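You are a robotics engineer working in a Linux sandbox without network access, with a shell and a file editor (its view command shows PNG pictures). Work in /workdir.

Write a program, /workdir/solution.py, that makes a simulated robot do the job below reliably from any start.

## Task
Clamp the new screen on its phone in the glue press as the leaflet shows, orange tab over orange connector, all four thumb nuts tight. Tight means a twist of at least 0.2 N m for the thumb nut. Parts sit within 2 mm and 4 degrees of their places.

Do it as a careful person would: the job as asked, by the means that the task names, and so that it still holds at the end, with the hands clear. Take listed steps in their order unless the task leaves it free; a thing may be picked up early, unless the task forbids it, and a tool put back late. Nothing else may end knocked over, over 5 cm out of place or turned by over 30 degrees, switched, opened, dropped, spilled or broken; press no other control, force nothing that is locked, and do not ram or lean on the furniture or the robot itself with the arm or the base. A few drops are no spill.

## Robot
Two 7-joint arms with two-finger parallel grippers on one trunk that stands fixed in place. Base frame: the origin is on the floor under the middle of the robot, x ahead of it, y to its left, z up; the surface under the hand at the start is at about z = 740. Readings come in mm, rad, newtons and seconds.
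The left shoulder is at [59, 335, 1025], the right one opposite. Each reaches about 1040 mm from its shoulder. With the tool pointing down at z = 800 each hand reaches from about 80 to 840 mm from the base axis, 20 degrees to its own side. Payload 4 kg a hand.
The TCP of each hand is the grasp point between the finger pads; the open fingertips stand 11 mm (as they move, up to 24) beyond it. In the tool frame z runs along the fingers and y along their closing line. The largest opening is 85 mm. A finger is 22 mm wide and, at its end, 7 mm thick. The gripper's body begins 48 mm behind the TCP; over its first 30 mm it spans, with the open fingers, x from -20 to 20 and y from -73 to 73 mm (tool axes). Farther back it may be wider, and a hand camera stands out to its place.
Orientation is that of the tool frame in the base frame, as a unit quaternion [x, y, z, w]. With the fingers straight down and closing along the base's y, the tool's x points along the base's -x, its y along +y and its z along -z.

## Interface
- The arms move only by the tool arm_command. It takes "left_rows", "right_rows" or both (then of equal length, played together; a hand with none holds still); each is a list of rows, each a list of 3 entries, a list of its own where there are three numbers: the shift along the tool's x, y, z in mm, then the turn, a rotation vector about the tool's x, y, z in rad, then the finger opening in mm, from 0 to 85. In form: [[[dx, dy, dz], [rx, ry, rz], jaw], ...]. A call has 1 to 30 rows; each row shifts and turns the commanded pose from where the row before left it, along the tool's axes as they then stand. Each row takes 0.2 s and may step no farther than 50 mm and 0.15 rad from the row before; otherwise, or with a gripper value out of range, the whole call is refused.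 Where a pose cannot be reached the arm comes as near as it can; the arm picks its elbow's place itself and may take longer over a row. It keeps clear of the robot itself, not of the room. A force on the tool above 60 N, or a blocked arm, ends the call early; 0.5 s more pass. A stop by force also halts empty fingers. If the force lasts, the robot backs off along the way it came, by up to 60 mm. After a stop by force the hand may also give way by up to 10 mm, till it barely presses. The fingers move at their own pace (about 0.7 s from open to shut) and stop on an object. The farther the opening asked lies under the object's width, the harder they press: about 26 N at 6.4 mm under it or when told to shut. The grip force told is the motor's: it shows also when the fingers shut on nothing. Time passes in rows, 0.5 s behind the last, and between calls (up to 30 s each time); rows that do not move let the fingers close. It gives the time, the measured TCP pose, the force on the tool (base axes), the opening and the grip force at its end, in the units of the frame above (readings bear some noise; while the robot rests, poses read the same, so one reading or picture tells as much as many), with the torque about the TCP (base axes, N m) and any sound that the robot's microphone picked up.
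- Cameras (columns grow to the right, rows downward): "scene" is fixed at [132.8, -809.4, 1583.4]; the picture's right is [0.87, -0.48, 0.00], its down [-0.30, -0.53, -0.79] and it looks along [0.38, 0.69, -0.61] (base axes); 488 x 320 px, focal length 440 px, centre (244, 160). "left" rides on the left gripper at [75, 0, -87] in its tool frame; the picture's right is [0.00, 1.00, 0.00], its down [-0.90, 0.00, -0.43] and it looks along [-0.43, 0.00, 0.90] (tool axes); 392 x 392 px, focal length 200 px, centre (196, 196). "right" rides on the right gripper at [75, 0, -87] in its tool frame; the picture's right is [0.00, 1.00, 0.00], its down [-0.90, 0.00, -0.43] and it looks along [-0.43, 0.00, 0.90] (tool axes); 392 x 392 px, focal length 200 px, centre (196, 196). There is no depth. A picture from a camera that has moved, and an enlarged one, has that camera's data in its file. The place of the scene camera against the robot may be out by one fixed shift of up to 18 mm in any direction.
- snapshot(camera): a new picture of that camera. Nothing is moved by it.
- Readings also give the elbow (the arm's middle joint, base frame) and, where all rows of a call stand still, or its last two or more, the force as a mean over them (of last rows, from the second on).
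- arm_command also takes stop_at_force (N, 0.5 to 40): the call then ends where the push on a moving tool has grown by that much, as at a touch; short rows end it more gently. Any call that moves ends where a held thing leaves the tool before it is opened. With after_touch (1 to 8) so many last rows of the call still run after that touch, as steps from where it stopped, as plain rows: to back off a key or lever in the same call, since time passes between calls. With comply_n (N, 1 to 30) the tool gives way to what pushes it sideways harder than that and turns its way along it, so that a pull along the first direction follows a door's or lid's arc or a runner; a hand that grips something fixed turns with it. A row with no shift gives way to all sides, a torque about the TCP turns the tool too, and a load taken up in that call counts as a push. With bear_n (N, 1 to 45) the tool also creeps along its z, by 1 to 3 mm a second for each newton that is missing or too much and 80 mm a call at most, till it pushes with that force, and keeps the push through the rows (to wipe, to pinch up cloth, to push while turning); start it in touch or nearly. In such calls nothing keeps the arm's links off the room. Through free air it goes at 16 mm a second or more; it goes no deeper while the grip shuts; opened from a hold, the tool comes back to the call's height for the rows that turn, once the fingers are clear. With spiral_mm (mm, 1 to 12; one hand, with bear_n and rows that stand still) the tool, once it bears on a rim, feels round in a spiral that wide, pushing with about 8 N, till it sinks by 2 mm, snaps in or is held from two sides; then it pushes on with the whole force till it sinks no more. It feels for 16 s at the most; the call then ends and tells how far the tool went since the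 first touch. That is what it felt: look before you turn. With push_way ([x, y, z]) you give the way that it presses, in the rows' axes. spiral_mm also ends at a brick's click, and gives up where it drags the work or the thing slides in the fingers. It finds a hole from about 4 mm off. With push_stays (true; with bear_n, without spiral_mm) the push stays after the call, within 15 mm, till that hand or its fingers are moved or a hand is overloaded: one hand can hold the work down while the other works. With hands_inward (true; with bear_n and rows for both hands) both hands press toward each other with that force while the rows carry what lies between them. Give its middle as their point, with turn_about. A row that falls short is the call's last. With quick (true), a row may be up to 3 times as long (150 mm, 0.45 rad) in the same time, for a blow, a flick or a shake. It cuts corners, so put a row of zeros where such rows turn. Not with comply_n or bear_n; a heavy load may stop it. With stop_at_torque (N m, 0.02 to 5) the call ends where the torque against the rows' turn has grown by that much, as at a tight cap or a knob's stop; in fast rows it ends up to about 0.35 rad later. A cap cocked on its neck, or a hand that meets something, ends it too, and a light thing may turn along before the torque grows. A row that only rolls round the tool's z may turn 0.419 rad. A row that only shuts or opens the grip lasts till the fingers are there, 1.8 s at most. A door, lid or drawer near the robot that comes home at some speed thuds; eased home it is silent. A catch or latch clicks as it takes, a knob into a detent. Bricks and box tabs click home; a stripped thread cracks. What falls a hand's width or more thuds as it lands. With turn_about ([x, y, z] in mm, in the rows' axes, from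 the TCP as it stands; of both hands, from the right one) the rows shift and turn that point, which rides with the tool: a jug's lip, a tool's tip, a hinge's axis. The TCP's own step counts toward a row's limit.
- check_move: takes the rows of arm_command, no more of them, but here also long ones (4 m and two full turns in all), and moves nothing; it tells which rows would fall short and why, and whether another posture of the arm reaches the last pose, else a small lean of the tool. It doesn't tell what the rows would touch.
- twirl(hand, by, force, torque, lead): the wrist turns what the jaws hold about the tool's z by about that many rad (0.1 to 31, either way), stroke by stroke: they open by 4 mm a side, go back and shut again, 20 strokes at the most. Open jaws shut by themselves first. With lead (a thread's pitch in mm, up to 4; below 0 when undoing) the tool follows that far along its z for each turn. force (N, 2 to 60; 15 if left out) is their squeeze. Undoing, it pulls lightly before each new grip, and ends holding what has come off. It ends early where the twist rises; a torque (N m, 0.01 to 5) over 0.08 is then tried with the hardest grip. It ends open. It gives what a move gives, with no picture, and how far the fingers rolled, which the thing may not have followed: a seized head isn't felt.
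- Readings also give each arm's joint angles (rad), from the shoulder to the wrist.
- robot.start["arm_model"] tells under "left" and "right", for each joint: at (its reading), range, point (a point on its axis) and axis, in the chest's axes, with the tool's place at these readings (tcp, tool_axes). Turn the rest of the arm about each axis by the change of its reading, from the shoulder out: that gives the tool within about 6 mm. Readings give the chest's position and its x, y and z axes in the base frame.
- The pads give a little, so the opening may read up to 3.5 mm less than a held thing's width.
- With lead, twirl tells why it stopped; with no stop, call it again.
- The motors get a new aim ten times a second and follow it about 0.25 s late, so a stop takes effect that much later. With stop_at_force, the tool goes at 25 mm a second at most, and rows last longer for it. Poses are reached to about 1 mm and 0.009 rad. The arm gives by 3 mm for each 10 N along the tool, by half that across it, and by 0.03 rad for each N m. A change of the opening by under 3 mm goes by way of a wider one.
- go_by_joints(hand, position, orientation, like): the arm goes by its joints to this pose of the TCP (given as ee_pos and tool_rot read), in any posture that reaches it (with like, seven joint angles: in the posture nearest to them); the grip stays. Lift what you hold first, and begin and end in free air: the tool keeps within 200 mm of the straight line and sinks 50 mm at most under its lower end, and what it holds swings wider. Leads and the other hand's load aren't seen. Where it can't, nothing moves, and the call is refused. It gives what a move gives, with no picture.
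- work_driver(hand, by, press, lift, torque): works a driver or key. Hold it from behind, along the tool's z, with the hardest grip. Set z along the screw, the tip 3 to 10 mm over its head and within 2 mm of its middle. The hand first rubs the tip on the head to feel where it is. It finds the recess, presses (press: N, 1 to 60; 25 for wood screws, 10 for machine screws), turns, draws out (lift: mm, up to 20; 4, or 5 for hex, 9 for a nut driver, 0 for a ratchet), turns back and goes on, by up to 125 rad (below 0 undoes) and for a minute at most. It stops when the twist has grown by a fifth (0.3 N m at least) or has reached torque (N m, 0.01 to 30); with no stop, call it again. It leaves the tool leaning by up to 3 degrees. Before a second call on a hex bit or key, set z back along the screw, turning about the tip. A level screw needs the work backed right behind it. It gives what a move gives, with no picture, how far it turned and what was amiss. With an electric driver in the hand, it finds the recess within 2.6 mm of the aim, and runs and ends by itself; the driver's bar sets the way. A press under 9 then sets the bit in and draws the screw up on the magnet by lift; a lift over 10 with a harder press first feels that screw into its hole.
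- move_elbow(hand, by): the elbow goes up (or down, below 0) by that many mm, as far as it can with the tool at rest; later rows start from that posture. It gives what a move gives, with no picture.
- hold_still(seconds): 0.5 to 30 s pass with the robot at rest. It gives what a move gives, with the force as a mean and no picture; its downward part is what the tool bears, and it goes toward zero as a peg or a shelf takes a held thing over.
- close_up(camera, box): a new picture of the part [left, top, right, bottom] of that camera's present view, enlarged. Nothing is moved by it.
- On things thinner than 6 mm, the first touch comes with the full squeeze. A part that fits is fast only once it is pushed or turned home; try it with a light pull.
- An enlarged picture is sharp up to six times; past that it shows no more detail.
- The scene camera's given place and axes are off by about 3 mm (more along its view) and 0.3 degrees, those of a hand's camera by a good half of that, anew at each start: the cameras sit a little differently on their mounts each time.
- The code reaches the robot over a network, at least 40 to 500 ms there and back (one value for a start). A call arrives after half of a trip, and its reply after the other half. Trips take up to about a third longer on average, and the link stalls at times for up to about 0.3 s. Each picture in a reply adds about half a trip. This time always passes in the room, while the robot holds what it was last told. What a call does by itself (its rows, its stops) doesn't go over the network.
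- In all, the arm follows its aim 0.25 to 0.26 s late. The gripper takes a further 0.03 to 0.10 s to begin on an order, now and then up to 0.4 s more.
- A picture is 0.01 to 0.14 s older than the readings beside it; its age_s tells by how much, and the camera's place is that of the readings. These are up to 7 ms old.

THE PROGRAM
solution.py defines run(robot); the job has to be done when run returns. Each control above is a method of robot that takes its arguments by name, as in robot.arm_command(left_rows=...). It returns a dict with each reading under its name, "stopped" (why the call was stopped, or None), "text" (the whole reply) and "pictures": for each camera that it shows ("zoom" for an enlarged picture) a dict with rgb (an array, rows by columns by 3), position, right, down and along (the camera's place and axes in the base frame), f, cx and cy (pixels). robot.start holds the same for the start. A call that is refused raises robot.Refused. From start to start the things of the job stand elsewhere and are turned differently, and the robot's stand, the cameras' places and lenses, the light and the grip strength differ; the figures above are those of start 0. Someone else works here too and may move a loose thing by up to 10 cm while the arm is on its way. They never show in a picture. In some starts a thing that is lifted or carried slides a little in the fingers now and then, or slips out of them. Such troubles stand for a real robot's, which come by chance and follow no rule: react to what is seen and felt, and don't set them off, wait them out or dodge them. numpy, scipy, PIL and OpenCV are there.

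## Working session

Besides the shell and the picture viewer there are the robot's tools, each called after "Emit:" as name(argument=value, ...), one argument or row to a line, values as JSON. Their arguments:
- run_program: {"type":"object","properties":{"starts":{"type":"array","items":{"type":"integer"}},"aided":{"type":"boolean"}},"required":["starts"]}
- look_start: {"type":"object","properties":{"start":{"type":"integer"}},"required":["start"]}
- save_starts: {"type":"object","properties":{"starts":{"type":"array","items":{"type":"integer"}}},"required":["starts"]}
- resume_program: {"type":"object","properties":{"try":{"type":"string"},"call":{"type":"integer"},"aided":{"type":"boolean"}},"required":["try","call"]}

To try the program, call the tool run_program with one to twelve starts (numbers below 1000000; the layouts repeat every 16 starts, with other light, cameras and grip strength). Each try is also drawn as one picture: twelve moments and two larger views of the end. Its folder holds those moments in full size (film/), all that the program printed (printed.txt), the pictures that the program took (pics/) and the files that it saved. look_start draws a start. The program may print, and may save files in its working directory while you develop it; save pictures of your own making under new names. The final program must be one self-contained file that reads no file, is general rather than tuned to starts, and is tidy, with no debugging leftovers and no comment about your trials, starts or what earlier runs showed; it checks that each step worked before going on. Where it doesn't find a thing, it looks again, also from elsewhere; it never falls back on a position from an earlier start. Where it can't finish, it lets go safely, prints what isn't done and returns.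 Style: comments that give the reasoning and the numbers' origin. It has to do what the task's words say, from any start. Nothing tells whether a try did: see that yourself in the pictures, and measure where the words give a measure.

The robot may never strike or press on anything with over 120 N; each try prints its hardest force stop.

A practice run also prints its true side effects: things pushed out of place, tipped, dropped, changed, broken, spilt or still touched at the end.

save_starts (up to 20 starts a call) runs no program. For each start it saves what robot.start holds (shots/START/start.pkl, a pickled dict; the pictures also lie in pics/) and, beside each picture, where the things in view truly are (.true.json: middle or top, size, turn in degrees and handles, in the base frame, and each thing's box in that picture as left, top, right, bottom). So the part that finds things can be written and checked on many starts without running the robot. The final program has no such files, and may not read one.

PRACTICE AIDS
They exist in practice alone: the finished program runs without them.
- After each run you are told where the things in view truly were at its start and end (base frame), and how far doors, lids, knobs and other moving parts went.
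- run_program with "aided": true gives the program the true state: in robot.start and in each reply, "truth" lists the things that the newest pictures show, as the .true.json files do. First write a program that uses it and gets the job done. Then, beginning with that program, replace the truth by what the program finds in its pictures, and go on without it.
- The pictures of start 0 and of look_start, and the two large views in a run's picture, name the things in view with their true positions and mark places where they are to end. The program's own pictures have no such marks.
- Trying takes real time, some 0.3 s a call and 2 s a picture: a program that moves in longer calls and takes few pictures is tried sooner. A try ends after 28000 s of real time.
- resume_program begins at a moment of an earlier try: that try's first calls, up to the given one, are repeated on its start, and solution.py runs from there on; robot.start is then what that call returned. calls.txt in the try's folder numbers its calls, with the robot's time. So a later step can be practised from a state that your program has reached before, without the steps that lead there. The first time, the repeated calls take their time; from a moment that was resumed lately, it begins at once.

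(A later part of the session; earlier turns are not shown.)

```bash
cd /workdir; cat dev/hooks.py dev/build.py dev/ed.py dev/off.py dev/pr.sh dev/t10.py dev/t4.py dev/x3.py; ls; ls tries 2>/dev/null | head -40
```

```text
# ================= development hooks (never in the final file) =================
import pickle, time as _time, traceback, os, base64
np.set_printoptions(precision=2, suppress=True, linewidth=200)
DEV = dict(calls=0, t=0.0, step='', log=[], t0=_time.time())
def _sh(p): return f'{p[:3,3]} yaw {np.degrees(yaw_of(p)):.2f} tilt {np.degrees(p[:2,2])}'
class _Robot:
    def __init__(s, r): s.r = r; s.start = r.start; s.Refused = r.Refused
    def __getattr__(s, n):
        f = getattr(s.r, n)
        def g(**k):
            DEV['calls'] += 1
            rep = f(**k)
            if 'time_s' in rep: DEV['t'] = rep['time_s']
            if n not in ('close_up', 'snapshot'):
                h = k.get('hand') or ('left' if 'left_rows' in k else 'right')
                o = {a: b for a, b in k.items() if not a.endswith('rows')}
                rows = k.get(h + '_rows', [])
                st = rep['stopped']
                if VERBOSE or (st and 'as much as was asked' not in st) or n != 'arm_command':
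                    print(f"    #{DEV['calls']} t{DEV['t']:.1f} {n[:6]} {h[0]} n{len(rows)} {o} p{np.array(rep[h+'_ee_pos'])} w{rep[h+'_grip_width']} g{rep[h+'_grip_force']} F{np.array(rep[h+'_contact_force'])} T{np.array(rep[h+'_wrist_torque'])} el{np.round(rep[h+'_elbow'])} q7 {rep[h+'_joint angles'][6]}", (st or '')[:110], {a: b for a, b in rep.items() if not a.startswith(('left', 'right', 'chest', 'time_s', 'text', 'stopped', 'pictures', 'truth'))} or '')
            return rep
        return g
_follow = Arm.follow_aim
def follow_aim(self, changes, cut):
    a = self.aim
    for c in changes: a = nudged(a, c)
    if VERBOSE > 1: print('        err', self.pose[:3, 3] - a[:3, 3], change_between(a, self.pose)[3:] * 1e3)
    _follow(self, changes, cut)
Arm.follow_aim = follow_aim
_close_up = Arm.close_up
def close_up(self, box):
    v = _close_up(self, box); v.n = DEV['calls']; v.hand = self.name
    return v
Arm.close_up = close_up
_fit = fit
def fit(kind, views, guess, spread, reach=7.0):
    pose, share = _fit(kind, views, guess, spread, reach)
    if VERBOSE or share < 0.7: print(f"   fit {kind.name} v{[v.n for v in views]} {_sh(pose)} share {share:.2f} moved {change_between(guess,pose)[:3]}")
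    DEV['log'].append(dict(step=DEV['step'], kind=kind.name, views=[v.n for v in views], guess=guess, spread=spread, reach=reach, pose=pose, share=share))
    for v in views:
        if not getattr(v, 'saved', False):
            v.saved = True
            DEV.setdefault('views', {})[v.n] = dict(rgb=np.round(v.rgb * v.camera.level).astype(np.uint8), level=v.camera.level, focus=v.focus, centre=v.centre, stated=v.stated_tool, hidden=np.packbits(v.hidden), opening=v.opening, hand=v.hand)
    return pose, share
_best_plan = best_plan
def best_plan(bench, arms, part, goal, start=None, obstacles=()):
    p = _best_plan(bench, arms, part, goal, start, obstacles)
    if (VERBOSE or p is None) and start is None: print('   plan', part.kind.name, part.pose[:2,3], p and f'{p.arm.name} cost {p.cost:.2f} lean {np.degrees(np.linalg.norm(lean_of(p.hold))):.0f} hold {p.hold[:3,3]} rolls {p.arm.roll_at(part.pose@p.hold):.2f} {p.arm.roll_at(p.goal@p.hold):.2f}')
    return p
_KINDS = {k.name: k for k in (PRESS, BOARD, *NEEDED)}
def _state(job):
    b = job.bench; pk = lambda p: p and (p.kind.name, p.pose)
    d = {k: v for k, v in vars(job).items() if k not in ('robot', 'arms', 'left', 'right', 'bench', 'active', 'carrying')}
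    return dict(job=d, table=b.table, press=pk(b.press), board=pk(b.board), loose=[pk(p) for p in b.loose], placed=[pk(p) for p in b.placed],
                room=None if b.room is None else np.clip(b.room, -100, 100)[::2, ::2].astype(np.int8), bare=None if b.bare is None else np.clip(b.bare, -100, 120)[::2, ::2].astype(np.int8),
                active=job.active and job.active.name, arms=[dict(jaw=a.jaw, cam=dict(vars(a.camera)), lens={k: (v[:, :1, :1] if k == 'rgb' else v) for k, v in a.lens.items()}) for a in job.arms], calls=DEV['calls'])
def _restore(job, s):
    b = job.bench; up = lambda p: p and Part(_KINDS[p[0]], p[1])
    vars(job).update(s['job']); b.table = s['table']; b.press = up(s['press']); b.board = up(s['board']); b.loose = [up(p) for p in s['loose']]; b.placed = [up(p) for p in s['placed']]
    big = lambda m: None if m is None else np.kron(m, np.ones((2, 2)))
    b.room, b.bare = big(s['room']), big(s['bare'])
    job.active = s['active'] and getattr(job, s['active'])
    for a, d in zip(job.arms, s['arms']): a.jaw = d['jaw']; vars(a.camera).update(d['cam'])
    DEV['calls'] = s['calls']
_steps = Job.steps
STATES = {}
def _dump(job):
    pickle.dump(dict(log=DEV['log'], views=DEV.get('views', {}), states=STATES, cams={a.name: dict(vars(a.camera)) for a in job.arms}), open('log.pkl', 'wb'))
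def steps(self):
    DEV['job'] = self
    if RESUME: _restore(self, RESUME[1])
    for i, (name, step) in enumerate(_steps(self)):
        if RESUME and i < RESUME[0]: continue
        if i > UNTIL: return
        def wrapped_step(i=i, name=name, step=step):
            DEV['step'] = f'{i} {name}'; STATES.setdefault(i, _state(self))
            print(f"== {i} {name} call {DEV['calls']} t {DEV['t']:.0f} real {_time.time()-DEV['t0']:.0f} cpu {_time.process_time():.0f}")
            try:
                r = step()
            except Trouble as e:
                print('  TROUBLE', e, 'call', DEV['calls']); raise
            STATES[i + 1] = _state(self)
            if i == 0:
                print('  table', round(self.bench.table, 2), 'mounts', [change_between(NOMINAL_MOUNT, a.camera.mount) * [1, 1, 1, 1e3, 1e3, 1e3] for a in self.arms])
                for p in self.bench.parts: print('  ', p.kind.name, _sh(p.pose))
            elif self.bench.placed and i < 15: print('   ->', self.bench.placed[-1].kind.name, change_between(self.bench.press.pose, self.bench.placed[-1].pose)[:3], _sh(self.bench.placed[-1].pose))
            return r
        yield name, wrapped_step
Job.steps = steps
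_run = run
def run(robot):
    if RESUME and 'left' not in robot.start.get('pictures', {}):
        robot.start['pictures'] = {n: dict(d['lens'], rgb=np.zeros((392, 392, 3))) for n, d in zip(('left', 'right'), RESUME[1]['arms'])}
    try:
        _run(_Robot(robot))
    except Exception:
        print(traceback.format_exc()[-1500:])
    finally:
        print(f"END call {DEV['calls']} t {DEV['t']:.0f} real {_time.time()-DEV['t0']:.0f}")
        if 'job' in DEV: _dump(DEV['job'])
"""build.py final | dev [v=1] [until=N] [resume=runs/xxx:step] [extra=file]"""
import sys,pickle,base64,zlib,glob
o=dict(a.split('=') for a in sys.argv[2:])
src=''.join(open(f'/workdir/dev/{p}.py').read() for p in('p1_model','p2_vision','p3_arm','p4_plan','p5_job'))
if sys.argv[1]=='dev':
    src+=f"\nVERBOSE={o.get('v',0)}\nUNTIL={o.get('until',999)}\nRESUME=None\n"
    if 'resume' in o:
        run,step=o['resume'].split(':'); run=glob.glob(f'/workdir/runs/{run}*')[0]
        st=pickle.load(open(run+'/log.pkl','rb'))['states'][int(step)]
        src+=f"import pickle,base64,zlib\nRESUME=({step},pickle.loads(zlib.decompress(base64.b64decode({base64.b64encode(zlib.compress(pickle.dumps(st)))!r}))))\n"
        print('resume',run,'call',st['calls'])
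    if 'extra' in o: src+=open(o['extra']).read()
    src+=open('/workdir/dev/hooks.py').read()
open('/workdir/solution.py','w').write(src)
compile(src,'solution.py','exec')
print(len(src.splitlines()),'lines')
def edit(p, *pairs):
    p='/workdir/dev/'+p+'.py'; s=open(p).read()
    for a,b in zip(pairs[::2],pairs[1::2]):
        assert s.count(a)==1,(p,s.count(a),a[:80])
        s=s.replace(a,b)
    open(p,'w').write(s)
def between(p,start,end,new):
    p='/workdir/dev/'+p+'.py'; s=open(p).read()
    assert s.count(start)==1,(p,s.count(start),start)
    i=s.index(start); j=s.index(end,i+1) if end else len(s)
    open(p,'w').write(s[:i]+new+s[j:])
# offline access to a run's views and states
import sys,pickle,time,glob; sys.path.insert(0,'/workdir'); sys.path.insert(0,'/workdir/dev')
exec(''.join(open(f'/workdir/dev/{p}.py').read() for p in('p1_model','p2_vision','p3_arm','p4_plan','p5_job')))
from PIL import Image
from mont import mont
np.set_printoptions(precision=2,suppress=True,linewidth=170)
KINDS={k.name:k for k in (PRESS,BOARD,*NEEDED)}
def show(p): return f'{p[:3,3]} yaw {np.degrees(yaw_of(p)):.2f} tilt {np.degrees(p[:2,2])}'
class Run:
    def __init__(s,name):
        s.dir=glob.glob(f'/workdir/runs/{name}*')[0]; s.d=pickle.load(open(s.dir+'/log.pkl','rb')); s.log=s.d['log']; s.states=s.d['states']
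        s.cams={}
        for h,c in s.d['cams'].items():
            s.cams[h]=Camera.__new__(Camera); vars(s.cams[h]).update(c)
    def view(s,n):
        d=s.d['views'][n]; v=View.__new__(View); v.camera=s.cams[d['hand']]; v.opening=d['opening']; v.rgb=d['rgb'].astype(np.float32)/np.float32(d['level'])
        v.focus=d['focus']; v.centre=d['centre']; v.stated_tool=d['stated']; v.n=n
        v.hidden=np.unpackbits(d['hidden'])[:v.rgb.shape[0]*v.rgb.shape[1]].reshape(v.rgb.shape[:2]); return v
    def bench(s,i):
        st=s.states[i]; b=Bench(); up=lambda p:p and Part(KINDS[p[0]],p[1])
        b.table=st['table']; b.press=up(st['press']); b.board=up(st['board']); b.loose=[up(p) for p in st['loose']]; b.placed=[up(p) for p in st['placed']]
        big=lambda m:None if m is None else np.kron(m,np.ones((2,2)))
        b.room,b.bare=big(st['room']),big(st['bare']); return b
    def last_fit(s,n): return [l for l in s.log if l['views'][-1]==n][-1]
def overlay(view,kind=None,pose=None,k=1,gamma=.8):
    im=(255*np.clip(view.rgb*view.camera.level/255,0,1)**gamma).astype(np.uint8)
    im[view.hidden>0]=(im[view.hidden>0]*.8+[40,0,40]).astype(np.uint8)
    im=cv2.resize(im,None,fx=k,fy=k,interpolation=cv2.INTER_CUBIC)
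    for e in (kind.edges if kind else []):
        s=sight(e,view,pose,.9)
        for u,m in zip(s.pixels,s.misses(pose)): cv2.circle(im,tuple(int(x) for x in np.round((u+.5)*k-.5)),1,(0,255,0) if abs(m)<.25 else (255,0,0),-1)
    cv2.putText(im,str(view.n),(4,14),0,.5,(255,255,0),1)
    return Image.fromarray(im)
def sheet(run,ns,cols=3,k=1,out='/workdir/pics/m1.png'):
    ims=[]
    for n in ns:
        l=run.last_fit(n); ims.append(overlay(run.view(n),KINDS[l['kind']],l['pose'],k))
    mont(ims,out,cols,1)
if __name__=='__main__' and len(sys.argv)>3 and sys.argv[1]=='sheet':
    sheet(Run(sys.argv[2]),[int(a) for a in sys.argv[5:]],int(sys.argv[3]),float(sys.argv[4]))
#!/bin/bash
# pr.sh run from to : compact print
sed -E "s/arm_co //; s/\{'stop_at_force': ([0-9.]+)\}/f\1/; s/ el\[[^]]*\] q7 [-0-9.]+//; s/stopped in row/ROW/; s/\((left|right) hand\): the force on the tool changed.*//; s/ +/ /g; s/ \{\}//" /workdir/runs/$1*/printed.txt | sed -n "$2,$3p" | cut -c1-${4:-170}
exec(open('/workdir/dev/off.py').read().split("if __name__")[0])
import json,re
for s in range(16):
    st=pickle.load(open(f'/workdir/shots/{s}/start.pkl','rb'))
    class R: start=st
    a=Arm(R,'left'); v=View(st['pictures']['left'],a.camera,85)
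    rgb=top_view([v],740); blue=likeness('blue',rgb)>.5; lit=rgb.max(-1)>.02
    ys=[]
    for x in range(200,560,20):
        k=np.flatnonzero(blue[x]); 
        if len(k) and k[-1]+5<1120 and lit[x,k[-1]+5]: ys.append(k[-1]-480)
    t={}
    for f in glob.glob(f'/workdir/shots/{s}/pics/*.true.json'):
        d=json.load(open(f))
        for q in (d if isinstance(d,list) else d.get('things',d)): t[q['name']]=q
    print(s,'wall',np.median(ys) if ys else None,len(ys),'mould',t['phone mould']['centre'],t['phone mould']['yaw'],t['phone mould']['tilt'],'phone',t['open phone']['centre'][:2],'L',a.pose[:3,3],a.elbow,round(a.roll,2),'R',np.array(st['right_ee_pos']), 'sh',np.round(st['arm_model']['left'][1]['point'] if isinstance(st['arm_model']['left'],list) else 0))
for r in ('009_start0','014_start1','014_start3','014_start5'):
    L=[(float(m[3]),m[0],m[1],m[2]) for m in re.findall(r'#(\d+) t\S+ (\S+) l .*? p(\[.*?\]).*? el\[ *\S+ +(\S+) ',open(f'/workdir/runs/{r}/printed.txt').read())]
    print(r,sorted(L)[-4:], sum(l[2].startswith('move') for l in L))
# planner on the true layouts
import sys,pickle,time; sys.path.insert(0,'.'); sys.path.insert(0,'dev')
exec(''.join(open(f'dev/{p}.py').read() for p in('p1_model','p2_vision','p3_arm','p4_plan')))
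from layouts import layout
np.set_printoptions(precision=1,suppress=True,linewidth=170)
K={'phone mould':MOULD,'open phone':PHONE,'replacement screen':SCREEN,'pressure pad':PAD,'press plate':PLATE,'rubber buffer':BUFFER,'thumb nut':NUT,'screen parts board':BOARD}
PR=[(675,100),(625,150),(675,100),(625,100),(625,50),(725,50),(625,50),(675,100),(625,50),(675,50),(625,50),(625,50),(675,100),(525,50),(625,50),(675,100)]
class R: pass
def tell(p):
    if p is None: return 'NONE'
    pk=p.part.pose@p.hold
    return f'{p.arm.name[0]}{np.degrees(np.linalg.norm(lean_of(p.hold))):.0f}/{p.cost:.1f}'
for n in range(16):
    r=R(); r.start=pickle.load(open(f'shots/{n}/start.pkl','rb'))
    arms=[Arm(r,h) for h in('left','right')]
    b=Bench(); b.press=Part(PRESS,level_pose(*PR[n],752,-np.pi/2)); b.room=np.full(MAP_SIZE,100.); b.bare=b.room
    for t in layout(n):
        if t['name'] in K:
            k=K[t['name']]; z={PHONE:752.7,SCREEN:752.7}.get(k,745.7 if t['foot_top_z'][0]>743 else 740)
            if t['tilt']: z=746
            p=Part(k,level_pose(*t['centre'][:2],z,-np.pi/2 if k.round else np.radians(t['yaw'])))
            if k is BOARD: b.board=p
            else: b.loose.append(p)
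    t0=time.time(); out=[]
    for k,h in((MOULD,0),(PHONE,5),(SCREEN,12.3),(PAD,15),(PLATE,23.6)):
        part=[p for p in b.loose if p.kind is k][0]
        pl=best_plan(b,arms,part,b.on_press(h)); out.append(k.name[-5:]+':'+tell(pl))
        b.loose.remove(part); part.pose=b.on_press(h); b.placed.append(part)
    for k,h in((BUFFER,31.6),(NUT,49.1)):
        for stud in sorted(STUDS,key=lambda s:-apart(b.on_press(0,s),pose_of(arms[1].shoulder))):
            pls=[best_plan(b,arms,p,b.on_press(h,stud)) for p in b.loose if p.kind is k]
            ok=[p for p in pls if p]
            if ok: pl=min(ok,key=lambda p:p.cost); part=pl.part; out.append(k.name[-3:]+':'+tell(pl))
            else:
                part=[p for p in b.loose if p.kind is k][0]; spot=b.free_spot(k)
                pl=best_plan(b,arms,part,spot); out.append(f'{k.name[-3:]}{part.pose[:2,3]}RELAY '+tell(pl)); part.pose=spot
                out.append(tell(best_plan(b,arms,part,b.on_press(h,stud))))
            b.loose.remove(part); part.pose=b.on_press(h,stud); b.placed.append(part)
    print(n,' '.join(out),round(time.time()-t0,1))
_tighten=Job.tighten
XN=[0]
def tighten(self,nut,torque):
    if torque<TIGHT: return _tighten(self,nut,torque)
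    XN[0]+=1
    if XN[0]>3: return _tighten(self,nut,torque)
    arm,hold,first,sweep=self.turning_grip(nut)
    first=min(first,np.pi+1)
    self.use(arm); arm.jaw=36
    self.travel(arm, rolled(arm, nut.pose, hold, first) @ hold)
    arm.feel(rolled(arm, nut.pose, hold, first) @ hold)
    arm.settle(rolled(arm, nut.pose, hold, first) @ hold, [(0, 0, 0)], 0.5)
    def yaw():
        t=self.robot.snapshot(camera=arm.name).get('truth') or []
        t=[a for a in t if 'nut' in a['name'] and np.hypot(*(np.array(a['centre'][:2])-nut.pose[:2,3]))<8]
        return t and (t[0]['yaw'],t[0]['centre'][2])
    print('XP before',yaw())
    if XN[0]==3:
        r=self.robot.twirl(hand=arm.name,by=2.0,force=30,torque=0.3,lead=1.0); arm.read(r); arm.aim=arm.pose
        print('XP twirl',r['text'][:900]); print('XP after',yaw()); arm.set_jaw(36); return 0
    arm.set_jaw(17 if XN[0]==1 else 0)
    r0=arm.roll
    for i in range(26):
        arm.play(arm.turning(nut.pose,0.06,1))
        print('XP',XN[0],i,round(r0-arm.roll,3),'w',arm.width,'T',arm.torque,yaw() if i%2 else '')
    arm.set_jaw(36); print('XP after',yaw())
    return 0
Job.tighten=tighten
dev
dev_bak1
dev_bak2
mont.py
pics
runs
shots
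solution.py
start0
```

```bash
cd /workdir; ls runs; grep -n "== \|TROUBLE" runs/014_start3/printed.txt | head -60
```

```text
002_start0
003_start5
004_start0
005_start0
006_start0
007_start0
008_start0
009_start0
010_start0
011_start0
012_start0
013_start0
014_start1
014_start13
014_start3
014_start5
1:== 0 look the bench over call 0 t 0 real 0 cpu 1
54:== 1 mould into the press call 27 t 54 real 82 cpu 19
99:== 2 phone into the mould call 65 t 122 real 159 cpu 22
127:== 3 screen onto the phone call 88 t 156 real 199 cpu 24
170:== 4 pad onto the screen call 123 t 208 real 258 cpu 27
194:== 5 make room round the press call 142 t 233 real 288 cpu 28
198:== 6 plate onto the studs call 142 t 233 real 289 cpu 30
223:== 7 buffer onto a stud call 162 t 268 real 326 cpu 33
255:== 8 buffer onto a stud call 186 t 308 real 373 cpu 37
287:== 9 buffer onto a stud call 211 t 346 real 420 cpu 42
356:  TROUBLE the rubber buffer does not go into its place call 275
374:== 9 buffer onto a stud call 291 t 464 real 555 cpu 50
405:== 10 buffer onto a stud call 316 t 506 real 605 cpu 54
432:== 11 nut onto a stud call 336 t 540 real 642 cpu 58
464:== 12 nut onto a stud call 358 t 580 real 685 cpu 62
498:== 13 nut onto a stud call 383 t 626 real 735 cpu 67
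523:== 14 nut onto a stud call 401 t 661 real 776 cpu 71
553:== 15 tighten call 424 t 712 real 832 cpu 75
598:== 16 tighten call 467 t 830 real 959 cpu 76
650:== 17 tighten call 517 t 945 real 1065 cpu 76
706:== 18 tighten call 571 t 1071 real 1178 cpu 77
761:== 19 tighten call 624 t 1191 real 1280 cpu 78
828:== 20 tighten call 676 t 1236 real 1364 cpu 78
892:== 21 tighten call 725 t 1280 real 1456 cpu 79
925:== 22 tighten call 732 t 1301 real 1481 cpu 79
935:== 23 tighten call 740 t 1315 real 1501 cpu 79
949:== 24 tighten call 752 t 1330 real 1516 cpu 79
958:== 25 tighten call 759 t 1344 real 1529 cpu 80
970:== 26 tighten call 769 t 1358 real 1543 cpu 80
```

```bash
cd /workdir; bash dev/pr.sh 014_start3 223 432 190
```

```text
== 7 buffer onto a stud call 162 t 268 real 326 cpu 33
 plan rubber buffer [696.92 189.55] left cost 0.50 lean 0 hold [-2. 3.46 25.99] rolls 0.74 3.15
 plan rubber buffer [614.1 -38.76] left cost 0.35 lean 0 hold [ 0. 0. 25.99] rolls 2.94 3.14
 plan rubber buffer [530.72 -51.7 ] left cost 0.37 lean 0 hold [ 0. 0. 25.99] rolls 3.04 3.14
 plan rubber buffer [ 437.36 -216.42] left cost 0.96 lean 0 hold [ 0. 0. 25.99] rolls 3.85 3.14
 #163 t273.0 r n1 p[626.4 99.5 869.7] w34.0 g0.1 F[ 0.1 0. -0.4] T[-0.03 0. -0.01] 
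 #164 t277.2 r n15 p[ 346.2 -479.3 1000.2] w34.0 g0.1 F[-0.3 0.4 0.2] T[-0.03 -0.01 0. ] 
 #165 t280.4 l n11 p[615.2 -37.4 866. ] w28.0 g0.0 F[ 0.6 1.1 -0.6] T[-0.05 0.02 0. ] 
 fit rubber buffer v[166] [615.02 -39.02 739.74] yaw -89.99 tilt [ 0. -0.] share 1.00 moved [ 0.26 0.92 -0. ]
 plan rubber buffer [615.02 -39.02] left cost 0.25 lean 0 hold [ 0. 0. 25.99] rolls 2.94 3.14
 #167 t285.6 l n18 f6.0 p[614.8 -37.9 779.7] w28.0 g0.1 F[ 0. 1.1 -0.3] T[ 0.02 -0.01 -0.01] 
 fit rubber buffer v[166, 168] [614.87 -39.15 739.74] yaw -89.99 tilt [0. 0.] share 0.99 moved [ 0.13 -0.15 0. ]
 fit rubber buffer v[168] [614.65 -39.32 739.76] yaw -89.99 tilt [-0. -0.01] share 1.00 moved [ 0.16 -0.22 0.02]
 #169 t288.0 l n5 f4 p[613.6 -39.9 766.1] w28.0 g0.1 F[ 0.2 -0.7 0. ] T[-0.02 -0.01 -0.02] 
 #170 t288.9 l n1 f3 p[614.7 -39.2 767.2] w28.0 g0.1 F[0.2 0.4 0.4] T[0.03 0.04 0.02] 
 #171 t290.1 l n1 p[614.2 -39. 766.5] w16.8 g31.4 F[0.1 0.3 0.7] T[-0.01 -0.04 0.01] 
 #172 t291.2 l n2 p[615.4 -36.6 848.1] w16.8 g25.4 F[-0.4 -0.3 -0.2] T[-0.02 0. 0.04] 
 #173 t293.0 l n5 p[669.5 141.3 848.1] w16.8 g30.7 F[-0.4 -0.9 1. ] T[ 0.08 -0.03 0. ] 
 fit rubber buffer v[174] [670.45 142.45 823.45] yaw -61.87 tilt [ 0.06 -0.16] share 1.00 moved [ 0.23 -0.31 2.23]
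 #175 t295.2 l n5 f6.0 p[670.2 143.9 828.5] w16.8 g30.6 F[0.3 0.1 0. ] T[-0.01 0. 0. ] 
 fit rubber buffer v[176] [671.27 143.99 804.24] yaw -61.97 tilt [ 0.17 -0.19] share 1.00 moved [0.13 0.13 0.27]
 #177 t296.7 l n1 f6.0 p[670.4 144.3 826.1] w16.8 g30.7 F[0.3 0.3 0.4] T[0. 0. 0.] 
 #178 t298.5 l n4 f3.0 p[670.5 144.6 824.6] w16.8 g31.1 F[ 1. -0.6 0.4] T[-0.01 0.03 0. ] ROW 4 
 #179 t299.4 l n1 f6.0 p[670.2 145.6 827. ] w16.8 g30.5 F[0.4 0.1 1. ] T[ 0.01 0. -0.01] 
 fit rubber buffer v[180] [671.44 145.51 802.57] yaw -61.97 tilt [ 0.23 -0.24] share 1.00 moved [-0.01 0.01 0.01]
 #181 t300.9 l n1 f6.0 p[670.5 144.3 826.8] w16.8 g31.2 F[-0.8 -0.8 -0.8] T[-0.03 -0.02 -0.01] 
 #182 t302.5 l n4 f3.0 p[670.6 144.5 821.9] w16.8 g31.3 F[-0.8 -1.2 0.5] T[ 0. -0.03 0. ] 
 #183 t305.6 l n12 f6 p[670.6 144.7 809.3] w16.8 g30.8 F[-1.7 -0.5 5.1] T[ 0. 0.05 -0.01] 
 #184 t307.2 l n1 p[670.6 144.7 809.2] w26.2 g0.0 F[0.4 0.3 0.2] T[-0.03 -0.04 0.01] 
 #185 t308.1 l n1 p[669.9 144.8 824.3] w26.2 g0.0 F[0.8 0.1 0.1] T[0. 0.01 0. ] 
 fit rubber buffer v[186] [671.72 144.12 784.68] yaw -61.90 tilt [-0.03 -0.03] share 1.00 moved [0.13 0.1 0.54]
 -> rubber buffer [-43.93 46.65 32.94] [671.72 144.12 784.68] yaw -61.90 tilt [-0.03 -0.03]
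== 8 buffer onto a stud call 186 t 308 real 373 cpu 37
 plan rubber buffer [696.92 189.55] left cost 0.61 lean 0 hold [-2. 3.46 25.99] rolls 0.74 3.15
 plan rubber buffer [530.72 -51.7 ] left cost 0.31 lean 0 hold [ 0. 0. 25.99] rolls 3.04 3.14
 plan rubber buffer [ 437.36 -216.42] right cost 0.70 lean 0 hold [-1.04 -3.86 25.99] rolls 2.58 3.15
 #187 t312.5 l n1 p[669.7 145. 868.1] w28.0 g0.1 F[-0.5 0.2 -0.3] T[-0.02 0. 0. ] 
 #188 t314.6 l n6 p[530. -52.9 866.8] w28.0 g0.0 F[-0.4 0.5 -0.5] T[-0.03 -0.01 0.01] 
 fit rubber buffer v[189] [531.11 -51.9 739.74] yaw -89.99 tilt [-0. -0.] share 1.00 moved [ 0.2 0.39 -0. ]
 plan rubber buffer [531.11 -51.9 ] left cost 0.30 lean 0 hold [ 0. 0. 25.99] rolls 3.04 3.14
 #190 t320.0 l n18 f6.0 p[531.9 -52. 780.9] w28.0 g0.1 F[ 0.3 -0.2 -0.1] T[ 0. -0.02 0.01] 
 fit rubber buffer v[189, 191] [531.1 -52.01 739.74] yaw -89.99 tilt [-0. 0.] share 1.00 moved [ 0.11 -0. -0. ]
 fit rubber buffer v[191] [531.1 -52.18 739.66] yaw -89.99 tilt [ 0. -0.01] share 1.00 moved [ 0.17 -0. -0.08]
 #192 t322.4 l n5 f4 p[531.9 -51.4 766. ] w28.0 g0.1 F[0.6 0.1 0.6] T[-0.01 0.01 0. ] 
 #193 t323.3 l n1 f3 p[531.8 -51.4 766. ] w28.0 g0.0 F[ 0.7 -0.1 0.2] T[0.02 0.02 0.03] 
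 #194 t324.3 l n1 f3 p[531.7 -52.6 766. ] w28.0 g0.0 F[-0.8 0.8 -0.2] T[0.03 0.02 0. ] 
 #195 t325.6 l n1 p[531.8 -52.5 765.8] w16.9 g30.2 F[-0.5 -0.4 0.5] T[-0.02 0.03 0.03] 
 #196 t326.8 l n2 p[532. -52.2 846.1] w16.9 g30.3 F[ 0.4 -0.5 -0.2] T[0.02 0. 0.01] 
 #197 t328.5 l n4 p[673.8 56.1 849.5] w16.9 g30.1 F[ 0.5 0.2 -0.2] T[-0.01 -0.01 0. ] 
 fit rubber buffer v[198] [672.09 57.26 822.88] yaw -69.17 tilt [0.14 0.08] share 1.00 moved [-0.46 -0.6 0.41]
 #199 t330.5 l n4 f6.0 p[672.5 56.1 828.8] w16.9 g30.5 F[ 0. -0.6 0.5] T[-0.03 0.02 0.01] 
 fit rubber buffer v[200] [671.16 56.38 803.02] yaw -69.18 tilt [0.29 0.03] share 1.00 moved [0.01 0. 0.02]
 #201 t332.0 l n1 f6.0 p[672.9 55.9 826.8] w16.9 g30.4 F[0.5 0.6 0.7] T[-0.01 0.01 0.01] 
 #202 t333.6 l n4 f3.0 p[673.1 55.7 823.4] w16.9 g30.2 F[0. 0.1 0.3] T[0.01 0.01 0.03] 
 #203 t336.3 l n12 f6 p[673.1 55.6 817.2] w16.9 g30.2 F[ 0.5 -1.3 -0.7] T[-0.04 -0.04 0.02] ROW 10 
 #204 t337.7 l n3 f6.0 p[673. 55.8 829.5] w16.9 g30.1 F[ 0.1 -0.8 -0.3] T[-0.02 -0.02 0.02] 
 fit rubber buffer v[205] [671.72 56.16 803.38] yaw -69.18 tilt [0.35 0.04] share 1.00 moved [-0. 0. 0.]
 #206 t339.1 l n1 f6.0 p[673.2 55.6 827.9] w16.9 g30.2 F[-0.3 -1.1 0.2] T[0.01 0.03 0. ] 
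 #207 t340.6 l n4 f3.0 p[673.2 55.7 824.4] w16.9 g29.9 F[ 0.8 0.8 -0.4] T[-0.02 0. -0.01] 
 #208 t343.8 l n12 f6 p[672.9 55.7 810.7] w16.9 g30.2 F[-1.9 -1.1 5. ] T[ 0.02 0.04 -0.02] 
 #209 t345.4 l n1 p[672.9 55.7 810.5] w26.0 g0.1 F[ 0.7 0.7 -0.4] T[0.03 0.01 0.01] 
 #210 t346.5 l n1 p[672.4 55.6 823.3] w26.0 g0.0 F[-0.5 0.5 0.6] T[-0.02 -0.01 0. ] 
 fit rubber buffer v[211] [671.59 56.32 784.67] yaw -69.12 tilt [-0.02 -0.04] share 1.00 moved [-0.13 0.05 0.53]
 -> rubber buffer [43.86 46.5 32.93] [671.59 56.32 784.67] yaw -69.12 tilt [-0.02 -0.04]
== 9 buffer onto a stud call 211 t 346 real 420 cpu 42
 plan rubber buffer [696.92 189.55] left cost 0.33 lean 0 hold [-2. 3.46 25.99] rolls 0.74 3.15
 plan rubber buffer [ 437.36 -216.42] right cost 0.19 lean 0 hold [ 0. 0. 25.99] rolls 2.59 3.14
 #212 t349.4 l n2 p[672.8 55.1 870.2] w26.0 g0.0 F[-0.5 -0.2 -0.4] T[-0.01 -0.03 0.02] 
 #213 t352.2 l n10 p[390.9 369.8 999.6] w26.0 g0.0 F[0.5 0.4 0.5] T[-0.03 0. 0.01] 
 #214 t356.4 r n17 p[ 434.1 -215.5 869.2] w27.8 g0.1 F[ 1. 0.1 -0.6] T[ 0.01 -0.06 -0.01] 
 fit rubber buffer v[215] [ 437.45 -216.24 739.74] yaw -89.99 tilt [ 0. -0.] share 0.98 moved [-0.18 0.09 -0. ]
 plan rubber buffer [ 437.45 -216.24] right cost 0.03 lean 0 hold [ 0. 0. 25.99] rolls 2.59 3.14
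 #216 t361.7 r n18 f6.0 p[ 435.3 -214.8 779.8] w27.8 g0.0 F[0. 0.2 0.7] T[0.01 0.04 0. ] 
 fit rubber buffer v[215, 217] [ 437.38 -216.14 739.74] yaw -89.99 tilt [ 0. -0.] share 0.99 moved [-0.1 -0.07 0. ]
 fit rubber buffer v[217] [ 437.23 -216.11 739.66] yaw -89.99 tilt [0. 0.01] share 1.00 moved [-0.03 -0.15 -0.08]
 #218 t364.1 r n5 f4 p[ 436. -215.5 764.9] w27.8 g0.1 F[ 0.2 1.2 -0.4] T[-0.02 0.03 0. ] 
 #219 t365.1 r n1 f3 p[ 436.7 -215.5 765.5] w27.8 g0.1 F[-0.9 -0.6 0.8] T[-0.04 0.03 0.03] 
 #220 t366.1 r n1 f3 p[ 436.5 -215.7 765. ] w27.8 g0.1 F[0. 0. 1.] T[-0.02 0. 0.01] 
 #221 t367.0 r n1 f3 p[ 435.9 -216.3 766.1] w27.8 g0.1 F[ 0.5 -0.1 -0.4] T[-0.01 -0.01 0. ] 
 #222 t368.0 r n1 f3 p[ 436.7 -215.8 766. ] w27.8 g0.0 F[-0.4 0.2 0.2] T[0. 0.02 0.02] 
 #223 t369.4 r n1 p[ 436.7 -215.7 766. ] w18.0 g33.2 F[ 0.3 -0.5 0.3] T[0. 0. 0.] 
 #224 t370.5 r n2 p[ 436.3 -215.6 848. ] w18.0 g33.5 F[-0.3 0.9 0.7] T[ 0.04 -0.02 0. ] 
 #225 t373.2 r n9 p[578.1 141.6 852.5] w18.0 g33.7 F[0. 0. 0.] T[-0.02 0. -0.03] 
 fit rubber buffer v[226] [578.12 142.19 825.59] yaw -32.48 tilt [0.02 0.2 ] share 1.00 moved [-0.7 -0.09 0. ]
 #227 t375.5 r n5 f6.0 p[576.6 145.4 827.3] w18.0 g33.6 F[ 0.1 -0.4 -0.9] T[-0.01 0. 0.04] 
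 fit rubber buffer v[228] [576.77 146.2 801.1 ] yaw -32.54 tilt [ 0.48 -0.32] share 1.00 moved [-0.01 0.04 0.05]
 #229 t377.0 r n1 f6.0 p[577.9 144.5 827. ] w18.0 g33.4 F[0. 0.1 0.4] T[ 0.02 0. -0.02] 
 #230 t377.9 r n1 f3 p[577.8 144.7 827. ] w18.0 g32.8 F[ 0.4 0.3 -0.4] T[ 0.03 -0.03 -0.02] 
 #231 t378.9 r n1 f3 p[577.8 144.7 826.8] w18.0 g32.5 F[-0.5 -0.1 -0.4] T[-0.04 0.01 -0.03] 
 #232 t379.9 r n1 f3 p[577.8 144.8 827. ] w18.0 g33.4 F[-0.7 0.7 0.2] T[ 0.01 -0.03 -0.03] 
 #233 t380.9 r n1 f3 p[577.8 144.8 827. ] w18.0 g33.1 F[0. 0.8 1. ] T[ 0. -0.01 -0.02] 
 #234 t381.8 r n1 f3 p[577.8 144.7 827.9] w18.0 g32.7 F[-0.2 0.2 -0.7] T[ 0.03 0.02 -0.02] 
 #235 t382.8 r n1 f3 p[578. 143.8 827.8] w18.0 g33.1 F[-0.2 -0.2 -0.4] T[ 0.02 -0.03 -0.03] 
 #236 t383.7 r n1 f3 p[579. 143.2 827.8] w18.0 g33.8 F[ 0.2 -0.4 -1. ] T[ 0.02 -0.03 -0.03] 
 #237 t384.9 r n1 f3 p[578.4 143.3 827.4] w18.0 g33.0 F[-0.1 -0.3 0.4] T[-0.02 0.01 0.03] 
 #238 t386.5 r n4 f3.0 p[578. 144.1 824.3] w18.0 g33.2 F[-0.7 -0.3 0.3] T[-0.05 0.03 0.01] 
 #239 t389.0 r n12 f6 p[578.2 144.1 817.8] w18.0 g33.2 F[-0.3 -0.7 0.9] T[-0.02 0.02 0.01] ROW 9 
 #240 t390.4 r n3 f6.0 p[578.3 144.1 828.7] w18.0 g33.7 F[ 0.9 0. -0.9] T[-0.02 0. -0.01] 
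 fit rubber buffer v[241] [578.56 144.49 802.11] yaw -32.42 tilt [0.33 0.14] share 1.00 moved [-0.01 -0.01 -0. ]
 #242 t392.1 r n1 f6.0 p[578.4 144. 828.4] w18.0 g33.4 F[-0.3 0.2 -0.8] T[0.02 0. 0. ] 
 #243 t393.0 r n1 f3 p[578.1 143.6 827.7] w18.0 g33.4 F[-1.2 0.9 -0.1] T[ 0.03 0. -0.02] 
 #244 t394.5 r n4 f3.0 p[578.1 143.7 824.2] w18.0 g32.8 F[-0.2 0.4 0.3] T[ 0.03 -0.02 0.04] 
 #245 t397.0 r n12 f6 p[578.1 143.9 817.6] w18.0 g33.7 F[-0.4 1.3 1.2] T[ 0. -0.01 -0.01] ROW 9 
 #246 t398.6 r n3 f6.0 p[579.7 143.4 828.8] w18.0 g32.8 F[ 0.7 0.4 -0.4] T[-0.01 0.01 -0.04] 
 fit rubber buffer v[247] [579.76 144.4 802.11] yaw -32.42 tilt [ 0.16 -0.44] share 1.00 moved [-0. 0.01 0.01]
 #248 t400.1 r n1 f6.0 p[579.6 143.4 828.5] w18.0 g32.9 F[-0.1 0.1 0.4] T[-0.03 0.02 0. ] 
 #249 t401.1 r n1 f3 p[578.2 143.2 828.5] w18.0 g33.7 F[ 0.4 -1. 0.4] T[-0.01 0.02 -0.03] 
 #250 t402.7 r n4 f3.0 p[578. 143.1 824.8] w18.0 g33.2 F[ 0.4 0.2 -0.4] T[-0.04 0.01 0.04] 
 #251 t405.3 r n12 f6 p[578.1 143.4 816.7] w18.0 g32.8 F[ 0.3 -0.8 0.2] T[-0.03 0.01 0. ] ROW 9 
 #252 t406.7 r n3 f6.0 p[578.4 143.8 830.3] w18.0 g33.1 F[ 0.1 0.1 -0.6] T[ 0.02 0. -0.01] 
 fit rubber buffer v[253] [579.06 143.84 803.83] yaw -32.43 tilt [0.19 0.07] share 0.97 moved [-0.01 -0.01 -0.01]
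 #254 t408.2 r n1 f6.0 p[578. 144.3 828.2] w18.0 g32.8 F[0. 0.3 0.2] T[0.02 0. 0.01] 
 #255 t409.1 r n1 f3 p[577.9 144.1 828.7] w18.0 g33.8 F[-0.3 -0.6 -0.1] T[-0.01 -0.02 0.05] 
 #256 t410.1 r n1 f3 p[577.6 142.9 828.7] w18.0 g33.3 F[ 0.6 0. -0.4] T[ 0.03 0.02 -0.02] 
 #257 t411.1 r n1 f3 p[577.3 143.8 828.6] w18.0 g32.5 F[ 0. -0.2 0.5] T[ 0.05 -0.01 -0.01] 
 #258 t412.6 r n4 f3.0 p[577.4 144.1 824.7] w18.0 g33.4 F[-0.4 0.7 0.3] T[ 0.05 -0.01 0.01] 
 #259 t415.3 r n12 f6 p[577.7 143.9 816.8] w18.0 g33.4 F[0.4 0.3 0.1] T[-0.03 -0.04 -0.02] ROW 10 
 #260 t416.8 r n3 f6.0 p[577.3 143.8 829.8] w18.0 g33.7 F[-0.3 0.3 -0.3] T[0. 0. 0.] 
 fit rubber buffer v[261] [577.88 144.43 803.6 ] yaw -32.42 tilt [0.31 0.1 ] share 0.97 moved [-0.01 -0.01 -0. ]
 #262 t418.2 r n1 f6.0 p[578.3 143.8 827.7] w18.0 g33.7 F[ 0.9 -0.7 -0.5] T[-0.01 0.01 -0.01] 
 #263 t419.9 r n4 f3.0 p[578.2 143.9 826.3] w18.0 g33.7 F[-0.3 -0.3 2.2] T[ 0.01 0. -0.03] 
 #264 t422.7 r n13 f6 p[577.8 143.6 817.2] w18.0 g33.0 F[ 0. 0. -0.2] T[ 0. 0.01 -0.01] ROW 10 
 #265 t424.1 r n3 f6.0 p[578.2 143.8 829.6] w18.0 g33.4 F[-0.4 -0.1 0.1] T[-0.04 -0.04 -0.01] 
 fit rubber buffer v[266] [578.43 144.71 803.2 ] yaw -32.92 tilt [ 0.24 -0.27] share 0.97 moved [-0.01 -0.01 -0. ]
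 #267 t425.8 r n1 f6.0 p[578.1 142.9 829.3] w18.0 g32.9 F[ 0.7 -0.1 0.2] T[0.05 0.02 0. ] 
 #268 t426.7 r n1 f3 p[576.9 143.4 827.4] w18.0 g33.4 F[ 0.6 0.3 -0.2] T[ 0.02 0.02 -0.01] 
 #269 t427.7 r n1 f3 p[576.9 143.2 828.6] w18.0 g33.4 F[0. 0.4 0.3] T[0.01 0. 0. ] 
 #270 t428.6 r n1 f3 p[577. 143.2 828.7] w18.0 g33.4 F[-0.4 -0.1 -0.3] T[ 0.02 0.02 -0.04] 
 #271 t429.6 r n1 f3 p[578.1 142.6 828.4] w18.0 g33.4 F[ 0. -0.2 0.1] T[ 0. 0.02 -0.02] 
 #272 t431.1 r n4 f3.0 p[577.8 143.7 824.5] w18.0 g33.5 F[ 0.3 -0.3 -0.1] T[0.03 0.02 0. ] 
 #273 t433.9 r n12 f6 p[578.1 143.2 817.7] w18.0 g33.2 F[-1.2 0.4 1. ] T[-0.04 0.02 -0.02] ROW 10 
 #274 t435.4 r n3 f6.0 p[578. 143.1 828.9] w18.0 g33.4 F[ 0.5 0.1 -0.3] T[-0.02 -0.01 0.02] 
 fit rubber buffer v[275] [578.33 144.21 802.2 ] yaw -32.63 tilt [ 0.14 -0.25] share 0.97 moved [-0. 0. 0.01]
 TROUBLE the rubber buffer does not go into its place call 275
buffer onto a stud: the rubber buffer does not go into its place
 #276 t436.9 r n1 p[577.8 142.8 867.8] w18.0 g33.3 F[-0.4 -1. -1.1] T[ 0.04 -0.02 -0.02] 
 #277 t439.3 r n4 p[499.6 9.5 868.1] w18.0 g32.8 F[-0.8 0.4 -0.9] T[ 0. -0.02 0. ] 
 #278 t446.9 r n30 f4 p[499.3 7.5 779.2] w18.0 g33.2 F[-0.7 -0.3 -0.1] T[-0.02 0.01 0. ] 
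 #279 t448.9 r n6 f4 p[499.5 6.6 765.7] w18.0 g33.5 F[ 0.4 -0.2 0.5] T[0.03 0. 0. ] ROW 6 
 #280 t450.1 r n1 p[499.5 6.6 765.6] w26.0 g0.0 F[ 0.1 0.8 -0.1] T[ 0. -0.01 0.02] 
 #281 t451.4 r n3 p[499.8 6.7 868.3] w59.9 g0.0 F[ 0.3 -0.4 -0.2] T[ 0.01 0.03 -0.01] 
 #282 t454.0 r n9 p[ 634.6 -314.7 1041.2] w59.9 g0.0 F[ 0.5 -1. -0.5] T[-0.06 0.02 0. ] 
 #285 t457.1 r n8 p[ 352. -480.1 1000.8] w59.9 g0.0 F[ 0.6 -0.5 0.5] T[0.03 0. 0. ] 
 #286 t460.7 l n11 p[ 637. -21.2 1037.9] w60.0 g0.1 F[0.4 0.8 0.1] T[-0.01 0.01 -0.02] 
 #289 t464.0 l n7 p[ 634.7 273.6 1037.8] w60.0 g0.1 F[0.5 0.5 0.5] T[0.01 0. 0. ] 
 fit rubber buffer v[291, 288, 287] [696.94 190.02 739.74] yaw -89.99 tilt [-0. 0.] share 0.81 moved [-0.2 0.21 -0. ]
 fit rubber buffer v[287, 288, 284] [500.59 7.19 739.74] yaw -89.99 tilt [ 0. -0.] share 0.94 moved [-0.62 0.59 -0. ]
 fit thumb nut v[288, 287, 290] [732.6 77.58 739.74] yaw -89.99 tilt [0. 0.] share 1.00 moved [ 0.24 -0.67 0. ]
 fit thumb nut v[287, 283, 284] [ 583.99 -120.55 739.74] yaw -89.99 tilt [-0. -0.] share 0.97 moved [ 0.55 -0.01 0. ]
 fit thumb nut v[283, 287, 284] [ 538.52 -175.25 739.74] yaw -89.99 tilt [ 0. -0.] share 0.82 moved [ 0.52 0.34 -0. ]
 fit thumb nut v[288, 287, 284] [700.76 -21.87 739.74] yaw -89.99 tilt [-0. 0.] share 1.00 moved [ 1.37 0.26 -0. ]
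== 9 buffer onto a stud call 291 t 464 real 555 cpu 50
 plan rubber buffer [696.94 190.02] left cost 0.32 lean 0 hold [-2.83 2.83 25.99] rolls 4.14 3.15
 plan rubber buffer [500.59 7.19] left cost -0.14 lean 0 hold [ 0. 0. 25.99] rolls 4.56 3.14
 #292 t472.0 l n8 p[500.8 8.8 866.6] w28.0 g0.0 F[-0.3 -0.5 -0.1] T[ 0.01 0. -0.05] 
 fit rubber buffer v[293] [500.95 7.13 739.74] yaw -89.99 tilt [ 0. -0.] share 1.00 moved [ 0.07 0.37 -0. ]
 plan rubber buffer [500.95 7.13] left cost -0.16 lean 0 hold [ 0. 0. 25.99] rolls 4.30 3.14
 #294 t473.9 l n2 p[501.8 8.3 869.7] w28.0 g0.1 F[0.8 0. 0.3] T[-0.03 -0.05 0.01] 
 #295 t478.3 l n18 f6.0 p[501.3 7. 778.9] w28.0 g0.1 F[-0.3 0.4 -0.1] T[-0.01 0.01 0.01] 
 fit rubber buffer v[293, 296] [500.9 7.08 739.74] yaw -89.99 tilt [0. 0.] share 0.99 moved [ 0.04 -0.06 0. ]
 fit rubber buffer v[296] [500.84 7.04 739.75] yaw -89.99 tilt [0. 0.] share 0.96 moved [ 0.04 -0.05 0.01]
 #297 t480.7 l n5 f4 p[501.3 6.9 765.4] w28.0 g0.1 F[0.1 0.2 0.2] T[-0.01 0.03 -0.02] 
 #298 t482.8 l n1 p[501.3 7. 765.4] w17.7 g36.7 F[ 0. -0.8 0. ] T[-0.01 0. 0. ] 
 #299 t484.0 l n2 p[501.6 6.6 848.7] w17.7 g36.3 F[-0.4 0.7 0.4] T[-0.02 -0.01 -0.02] 
 #300 t486.0 l n6 p[580.6 143.3 847.2] w17.7 g36.7 F[-0.1 -0.4 0.2] T[ 0.03 -0.08 -0.02] 
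 fit rubber buffer v[301] [579.75 143.64 822.7 ] yaw -139.91 tilt [ 0.31 -0.03] share 0.94 moved [ 0.43 -0.16 0.62]
 #302 t488.1 l n4 f6.0 p[579.5 144. 827.6] w17.7 g36.5 F[0.4 0. 0.5] T[0.04 0.03 0. ] 
 fit rubber buffer v[303] [578.96 144.01 802.95] yaw -139.90 tilt [ 0.39 -0.15] share 0.97 moved [-0.03 0.02 0.06]
 #304 t489.6 l n1 f6.0 p[579.5 144.9 827.6] w17.7 g36.8 F[ 0.1 -0.5 0.5] T[-0.02 -0.03 -0.01] 
 #305 t490.5 l n1 f3 p[579.1 143.5 827.5] w17.7 g36.7 F[-0.6 0.1 -0.8] T[-0.01 -0.04 0. ] 
 #306 t492.1 l n4 f3.0 p[578.5 144.2 823.7] w17.7 g36.5 F[-0.5 -0.7 -0.5] T[-0.02 0. 0.03] 
 #307 t494.4 l n12 f6 p[579.3 144. 817.1] w17.7 g36.2 F[-0.3 -0.1 1.1] T[-0.04 -0.01 -0.02] ROW 8 
 #308 t496.1 l n3 f6.0 p[580. 144.5 827.5] w17.7 g36.4 F[0.6 1. 0.3] T[-0.01 -0.01 -0.03] 
 fit rubber buffer v[309] [579.58 144.56 802.19] yaw -139.91 tilt [-0.05 -0.38] share 1.00 moved [-0.01 0. 0.01]
 #310 t497.6 l n1 f6.0 p[578.7 144.7 827.1] w17.7 g36.0 F[-1. -0.1 0.6] T[ 0.01 0.05 -0.01] 
 #311 t498.5 l n1 f3 p[578.8 144.5 826.9] w17.7 g37.2 F[-0.8 1.3 0.1] T[-0.03 -0.05 -0.02] 
 #312 t500.1 l n4 f3.0 p[578.7 144.3 823.3] w17.7 g36.8 F[0.7 0.2 0.2] T[0. 0.03 0.03] 
 #313 t503.6 l n12 f6 p[578.6 143.8 809.9] w17.7 g36.5 F[-0.3 0. 1.2] T[0.02 0.01 0.02] ROW 12 
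 #314 t504.8 l n1 p[578.7 143.7 809.8] w26.5 g0.0 F[ 0.1 -0.6 0.2] T[-0.05 -0.02 -0.01] 
 #315 t505.7 l n1 p[579.2 144.1 828.1] w26.5 g0.1 F[-0.3 -0.4 0.3] T[0.01 0.01 0.01] 
 fit rubber buffer v[316] [578.38 144.22 784.58] yaw -139.72 tilt [-0.02 -0. ] share 1.00 moved [ 0.11 -0.16 0.44]
 -> rubber buffer [-44.05 -46.69 32.84] [578.38 144.22 784.58] yaw -139.72 tilt [-0.02 -0. ]
== 10 buffer onto a stud call 316 t 506 real 605 cpu 54
 plan rubber buffer [696.94 190.02] left cost 0.50 lean 0 hold [-2. 3.46 25.99] rolls 0.74 3.15
 #317 t508.9 l n1 p[578.1 144.5 868.8] w28.6 g0.1 F[0.3 0.6 0.1] T[0.01 0. 0.04] 
 #318 t512.8 l n16 p[700.8 191.4 868.3] w28.6 g0.0 F[ 0.2 0.3 -0.3] T[ 0.01 -0.02 0. ] 
 fit rubber buffer v[319] [697.54 189.85 739.74] yaw -89.99 tilt [-0. 0.] share 0.83 moved [ 0.17 0.59 -0. ]
 fit rubber buffer v[319] [697.55 189.85 739.77] yaw -89.99 tilt [-0.29 -0.06] share 0.83 moved [0.18 0.61 0.04]
 plan rubber buffer [697.54 189.85] left cost 0.22 lean 0 hold [-2. 3.46 25.99] rolls 0.74 3.15
 #320 t518.8 l n18 f6.0 p[700.7 191.8 779.8] w28.6 g0.0 F[ 0.7 -0.5 -1. ] T[ 0. 0.01 -0.03] 
 fit rubber buffer v[319, 321] [697.43 189.82 739.74] yaw -89.99 tilt [ 0. -0.] share 0.79 moved [ 0.02 -0.11 -0. ]
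 fit rubber buffer v[319, 321] [697.62 189.93 739.16] yaw -89.99 tilt [0.56 0.46] share 0.79 moved [-0.08 0.08 -0.58]
 fit rubber buffer v[321] [697.36 189.83 739.64] yaw -89.99 tilt [-0.01 0. ] share 0.75 moved [-0.01 -0.07 -0.09]
 #322 t521.3 l n5 f4 p[699.6 191.7 765.2] w28.6 g0.0 F[-0.5 0.7 0.4] T[-0.03 0.02 0.03] 
 #323 t522.3 l n1 f3 p[700. 191.6 765.8] w28.6 g0.1 F[-0.5 0.1 0.4] T[0. 0. 0.01] 
 #324 t523.3 l n1 f3 p[700.8 192. 765.9] w28.6 g0.1 F[-0.3 0. -0.3] T[-0.01 -0.01 0.02] 
 #325 t524.6 l n1 p[700.7 191.7 766.8] w17.8 g32.5 F[0.5 0.3 0.4] T[ 0.02 -0.02 0. ] 
 #326 t525.8 l n2 p[701.2 190.3 849. ] w17.8 g32.3 F[-0.2 0.7 -0.1] T[ 0. 0. -0.02] 
 #327 t529.5 l n15 p[575.4 58.8 850. ] w17.2 g29.3 F[-1.2 -0.5 0.4] T[ 0.02 -0.03 0.02] 
 fit rubber buffer v[328] [578.65 57. 823.49] yaw 32.44 tilt [0.16 0.06] share 1.00 moved [-0.08 -0.17 0.8 ]
 #329 t531.8 l n4 f6.0 p[575.6 58.8 830.2] w17.2 g29.5 F[-1.4 -0.4 0.2] T[-0.02 -0.02 0.02] 
 fit rubber buffer v[330] [579.05 56.91 804.19] yaw 32.38 tilt [0.21 0.04] share 1.00 moved [ 0.03 -0.07 0.13]
 #331 t533.4 l n1 f6.0 p[574.7 58.1 827.9] w17.2 g29.3 F[ 0.2 -0.4 -0.4] T[-0.01 0.01 -0.02] 
 #332 t535.0 l n4 f3.0 p[574.8 58.2 824.7] w17.2 g29.5 F[-0.1 -0.1 0.7] T[ 0.03 -0.03 0.02] 
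 #333 t538.4 l n12 f6 p[575.4 57.8 811. ] w17.2 g29.7 F[0. 0.4 0.6] T[0.02 0.01 0.03] ROW 12 
 #334 t539.6 l n1 p[575.4 57.8 811. ] w26.0 g0.1 F[0.1 0.8 0.3] T[-0.01 0.02 -0.06] 
 #335 t540.5 l n1 p[574.7 58.6 827.7] w26.0 g0.0 F[-0.5 -0.4 1.3] T[ 0.01 0.02 -0.01] 
 fit rubber buffer v[336] [578.69 56.07 784.46] yaw 32.49 tilt [-0.02 -0.01] share 1.00 moved [ 0.03 -0.13 0.32]
 -> rubber buffer [ 44.1 -46.4 32.72] [578.69 56.07 784.46] yaw 32.49 tilt [-0.02 -0.01]
== 11 nut onto a stud call 336 t 540 real 642 cpu 58
```

```bash
cd /workdir; cp solution.py /tmp/sol_keep.py; sed -n 236,242p runs/014_start3/calls.txt | cut -c1-200; cat > solution.py <<'EOF'
import numpy as np
def run(robot):
    def go(rows, **k):
        r = robot.arm_command(right_rows=rows, **k)
        print(k, r['right_ee_pos'], r['right_contact_force'], r['right_wrist_torque'], r['right_grip_width'], r['stopped'])
        return r
    print(robot.start['right_ee_pos'], robot.start['text'][:600])
    def truth():
        t = robot.snapshot(camera='right').get('truth') or []
        print([(a['name'], a['centre'], a['tilt']) for a in t if 'buffer' in a['name'] or 'press' in a['name']])
    truth()
    for i in range(8):
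        go([[[0, 0, 0.7], [0, 0, 0], 9]])
    truth()
    go([[[0, 0, -1.4], [0, 0, 0], 9]]*4)
    go([[[0, 0, 1.0], [0, 0, 0], 9]]*4, stop_at_force=3)
    go([[[0, 0, 0], [0, 0, 0], 22]])
    truth()
EOF
```

```text
236 383.7 s arm_command
237 384.9 s arm_command
238 386.5 s arm_command
239 389.0 s arm_command
240 390.4 s arm_command
241 390.7 s close_up
242 392.1 s arm_command
```

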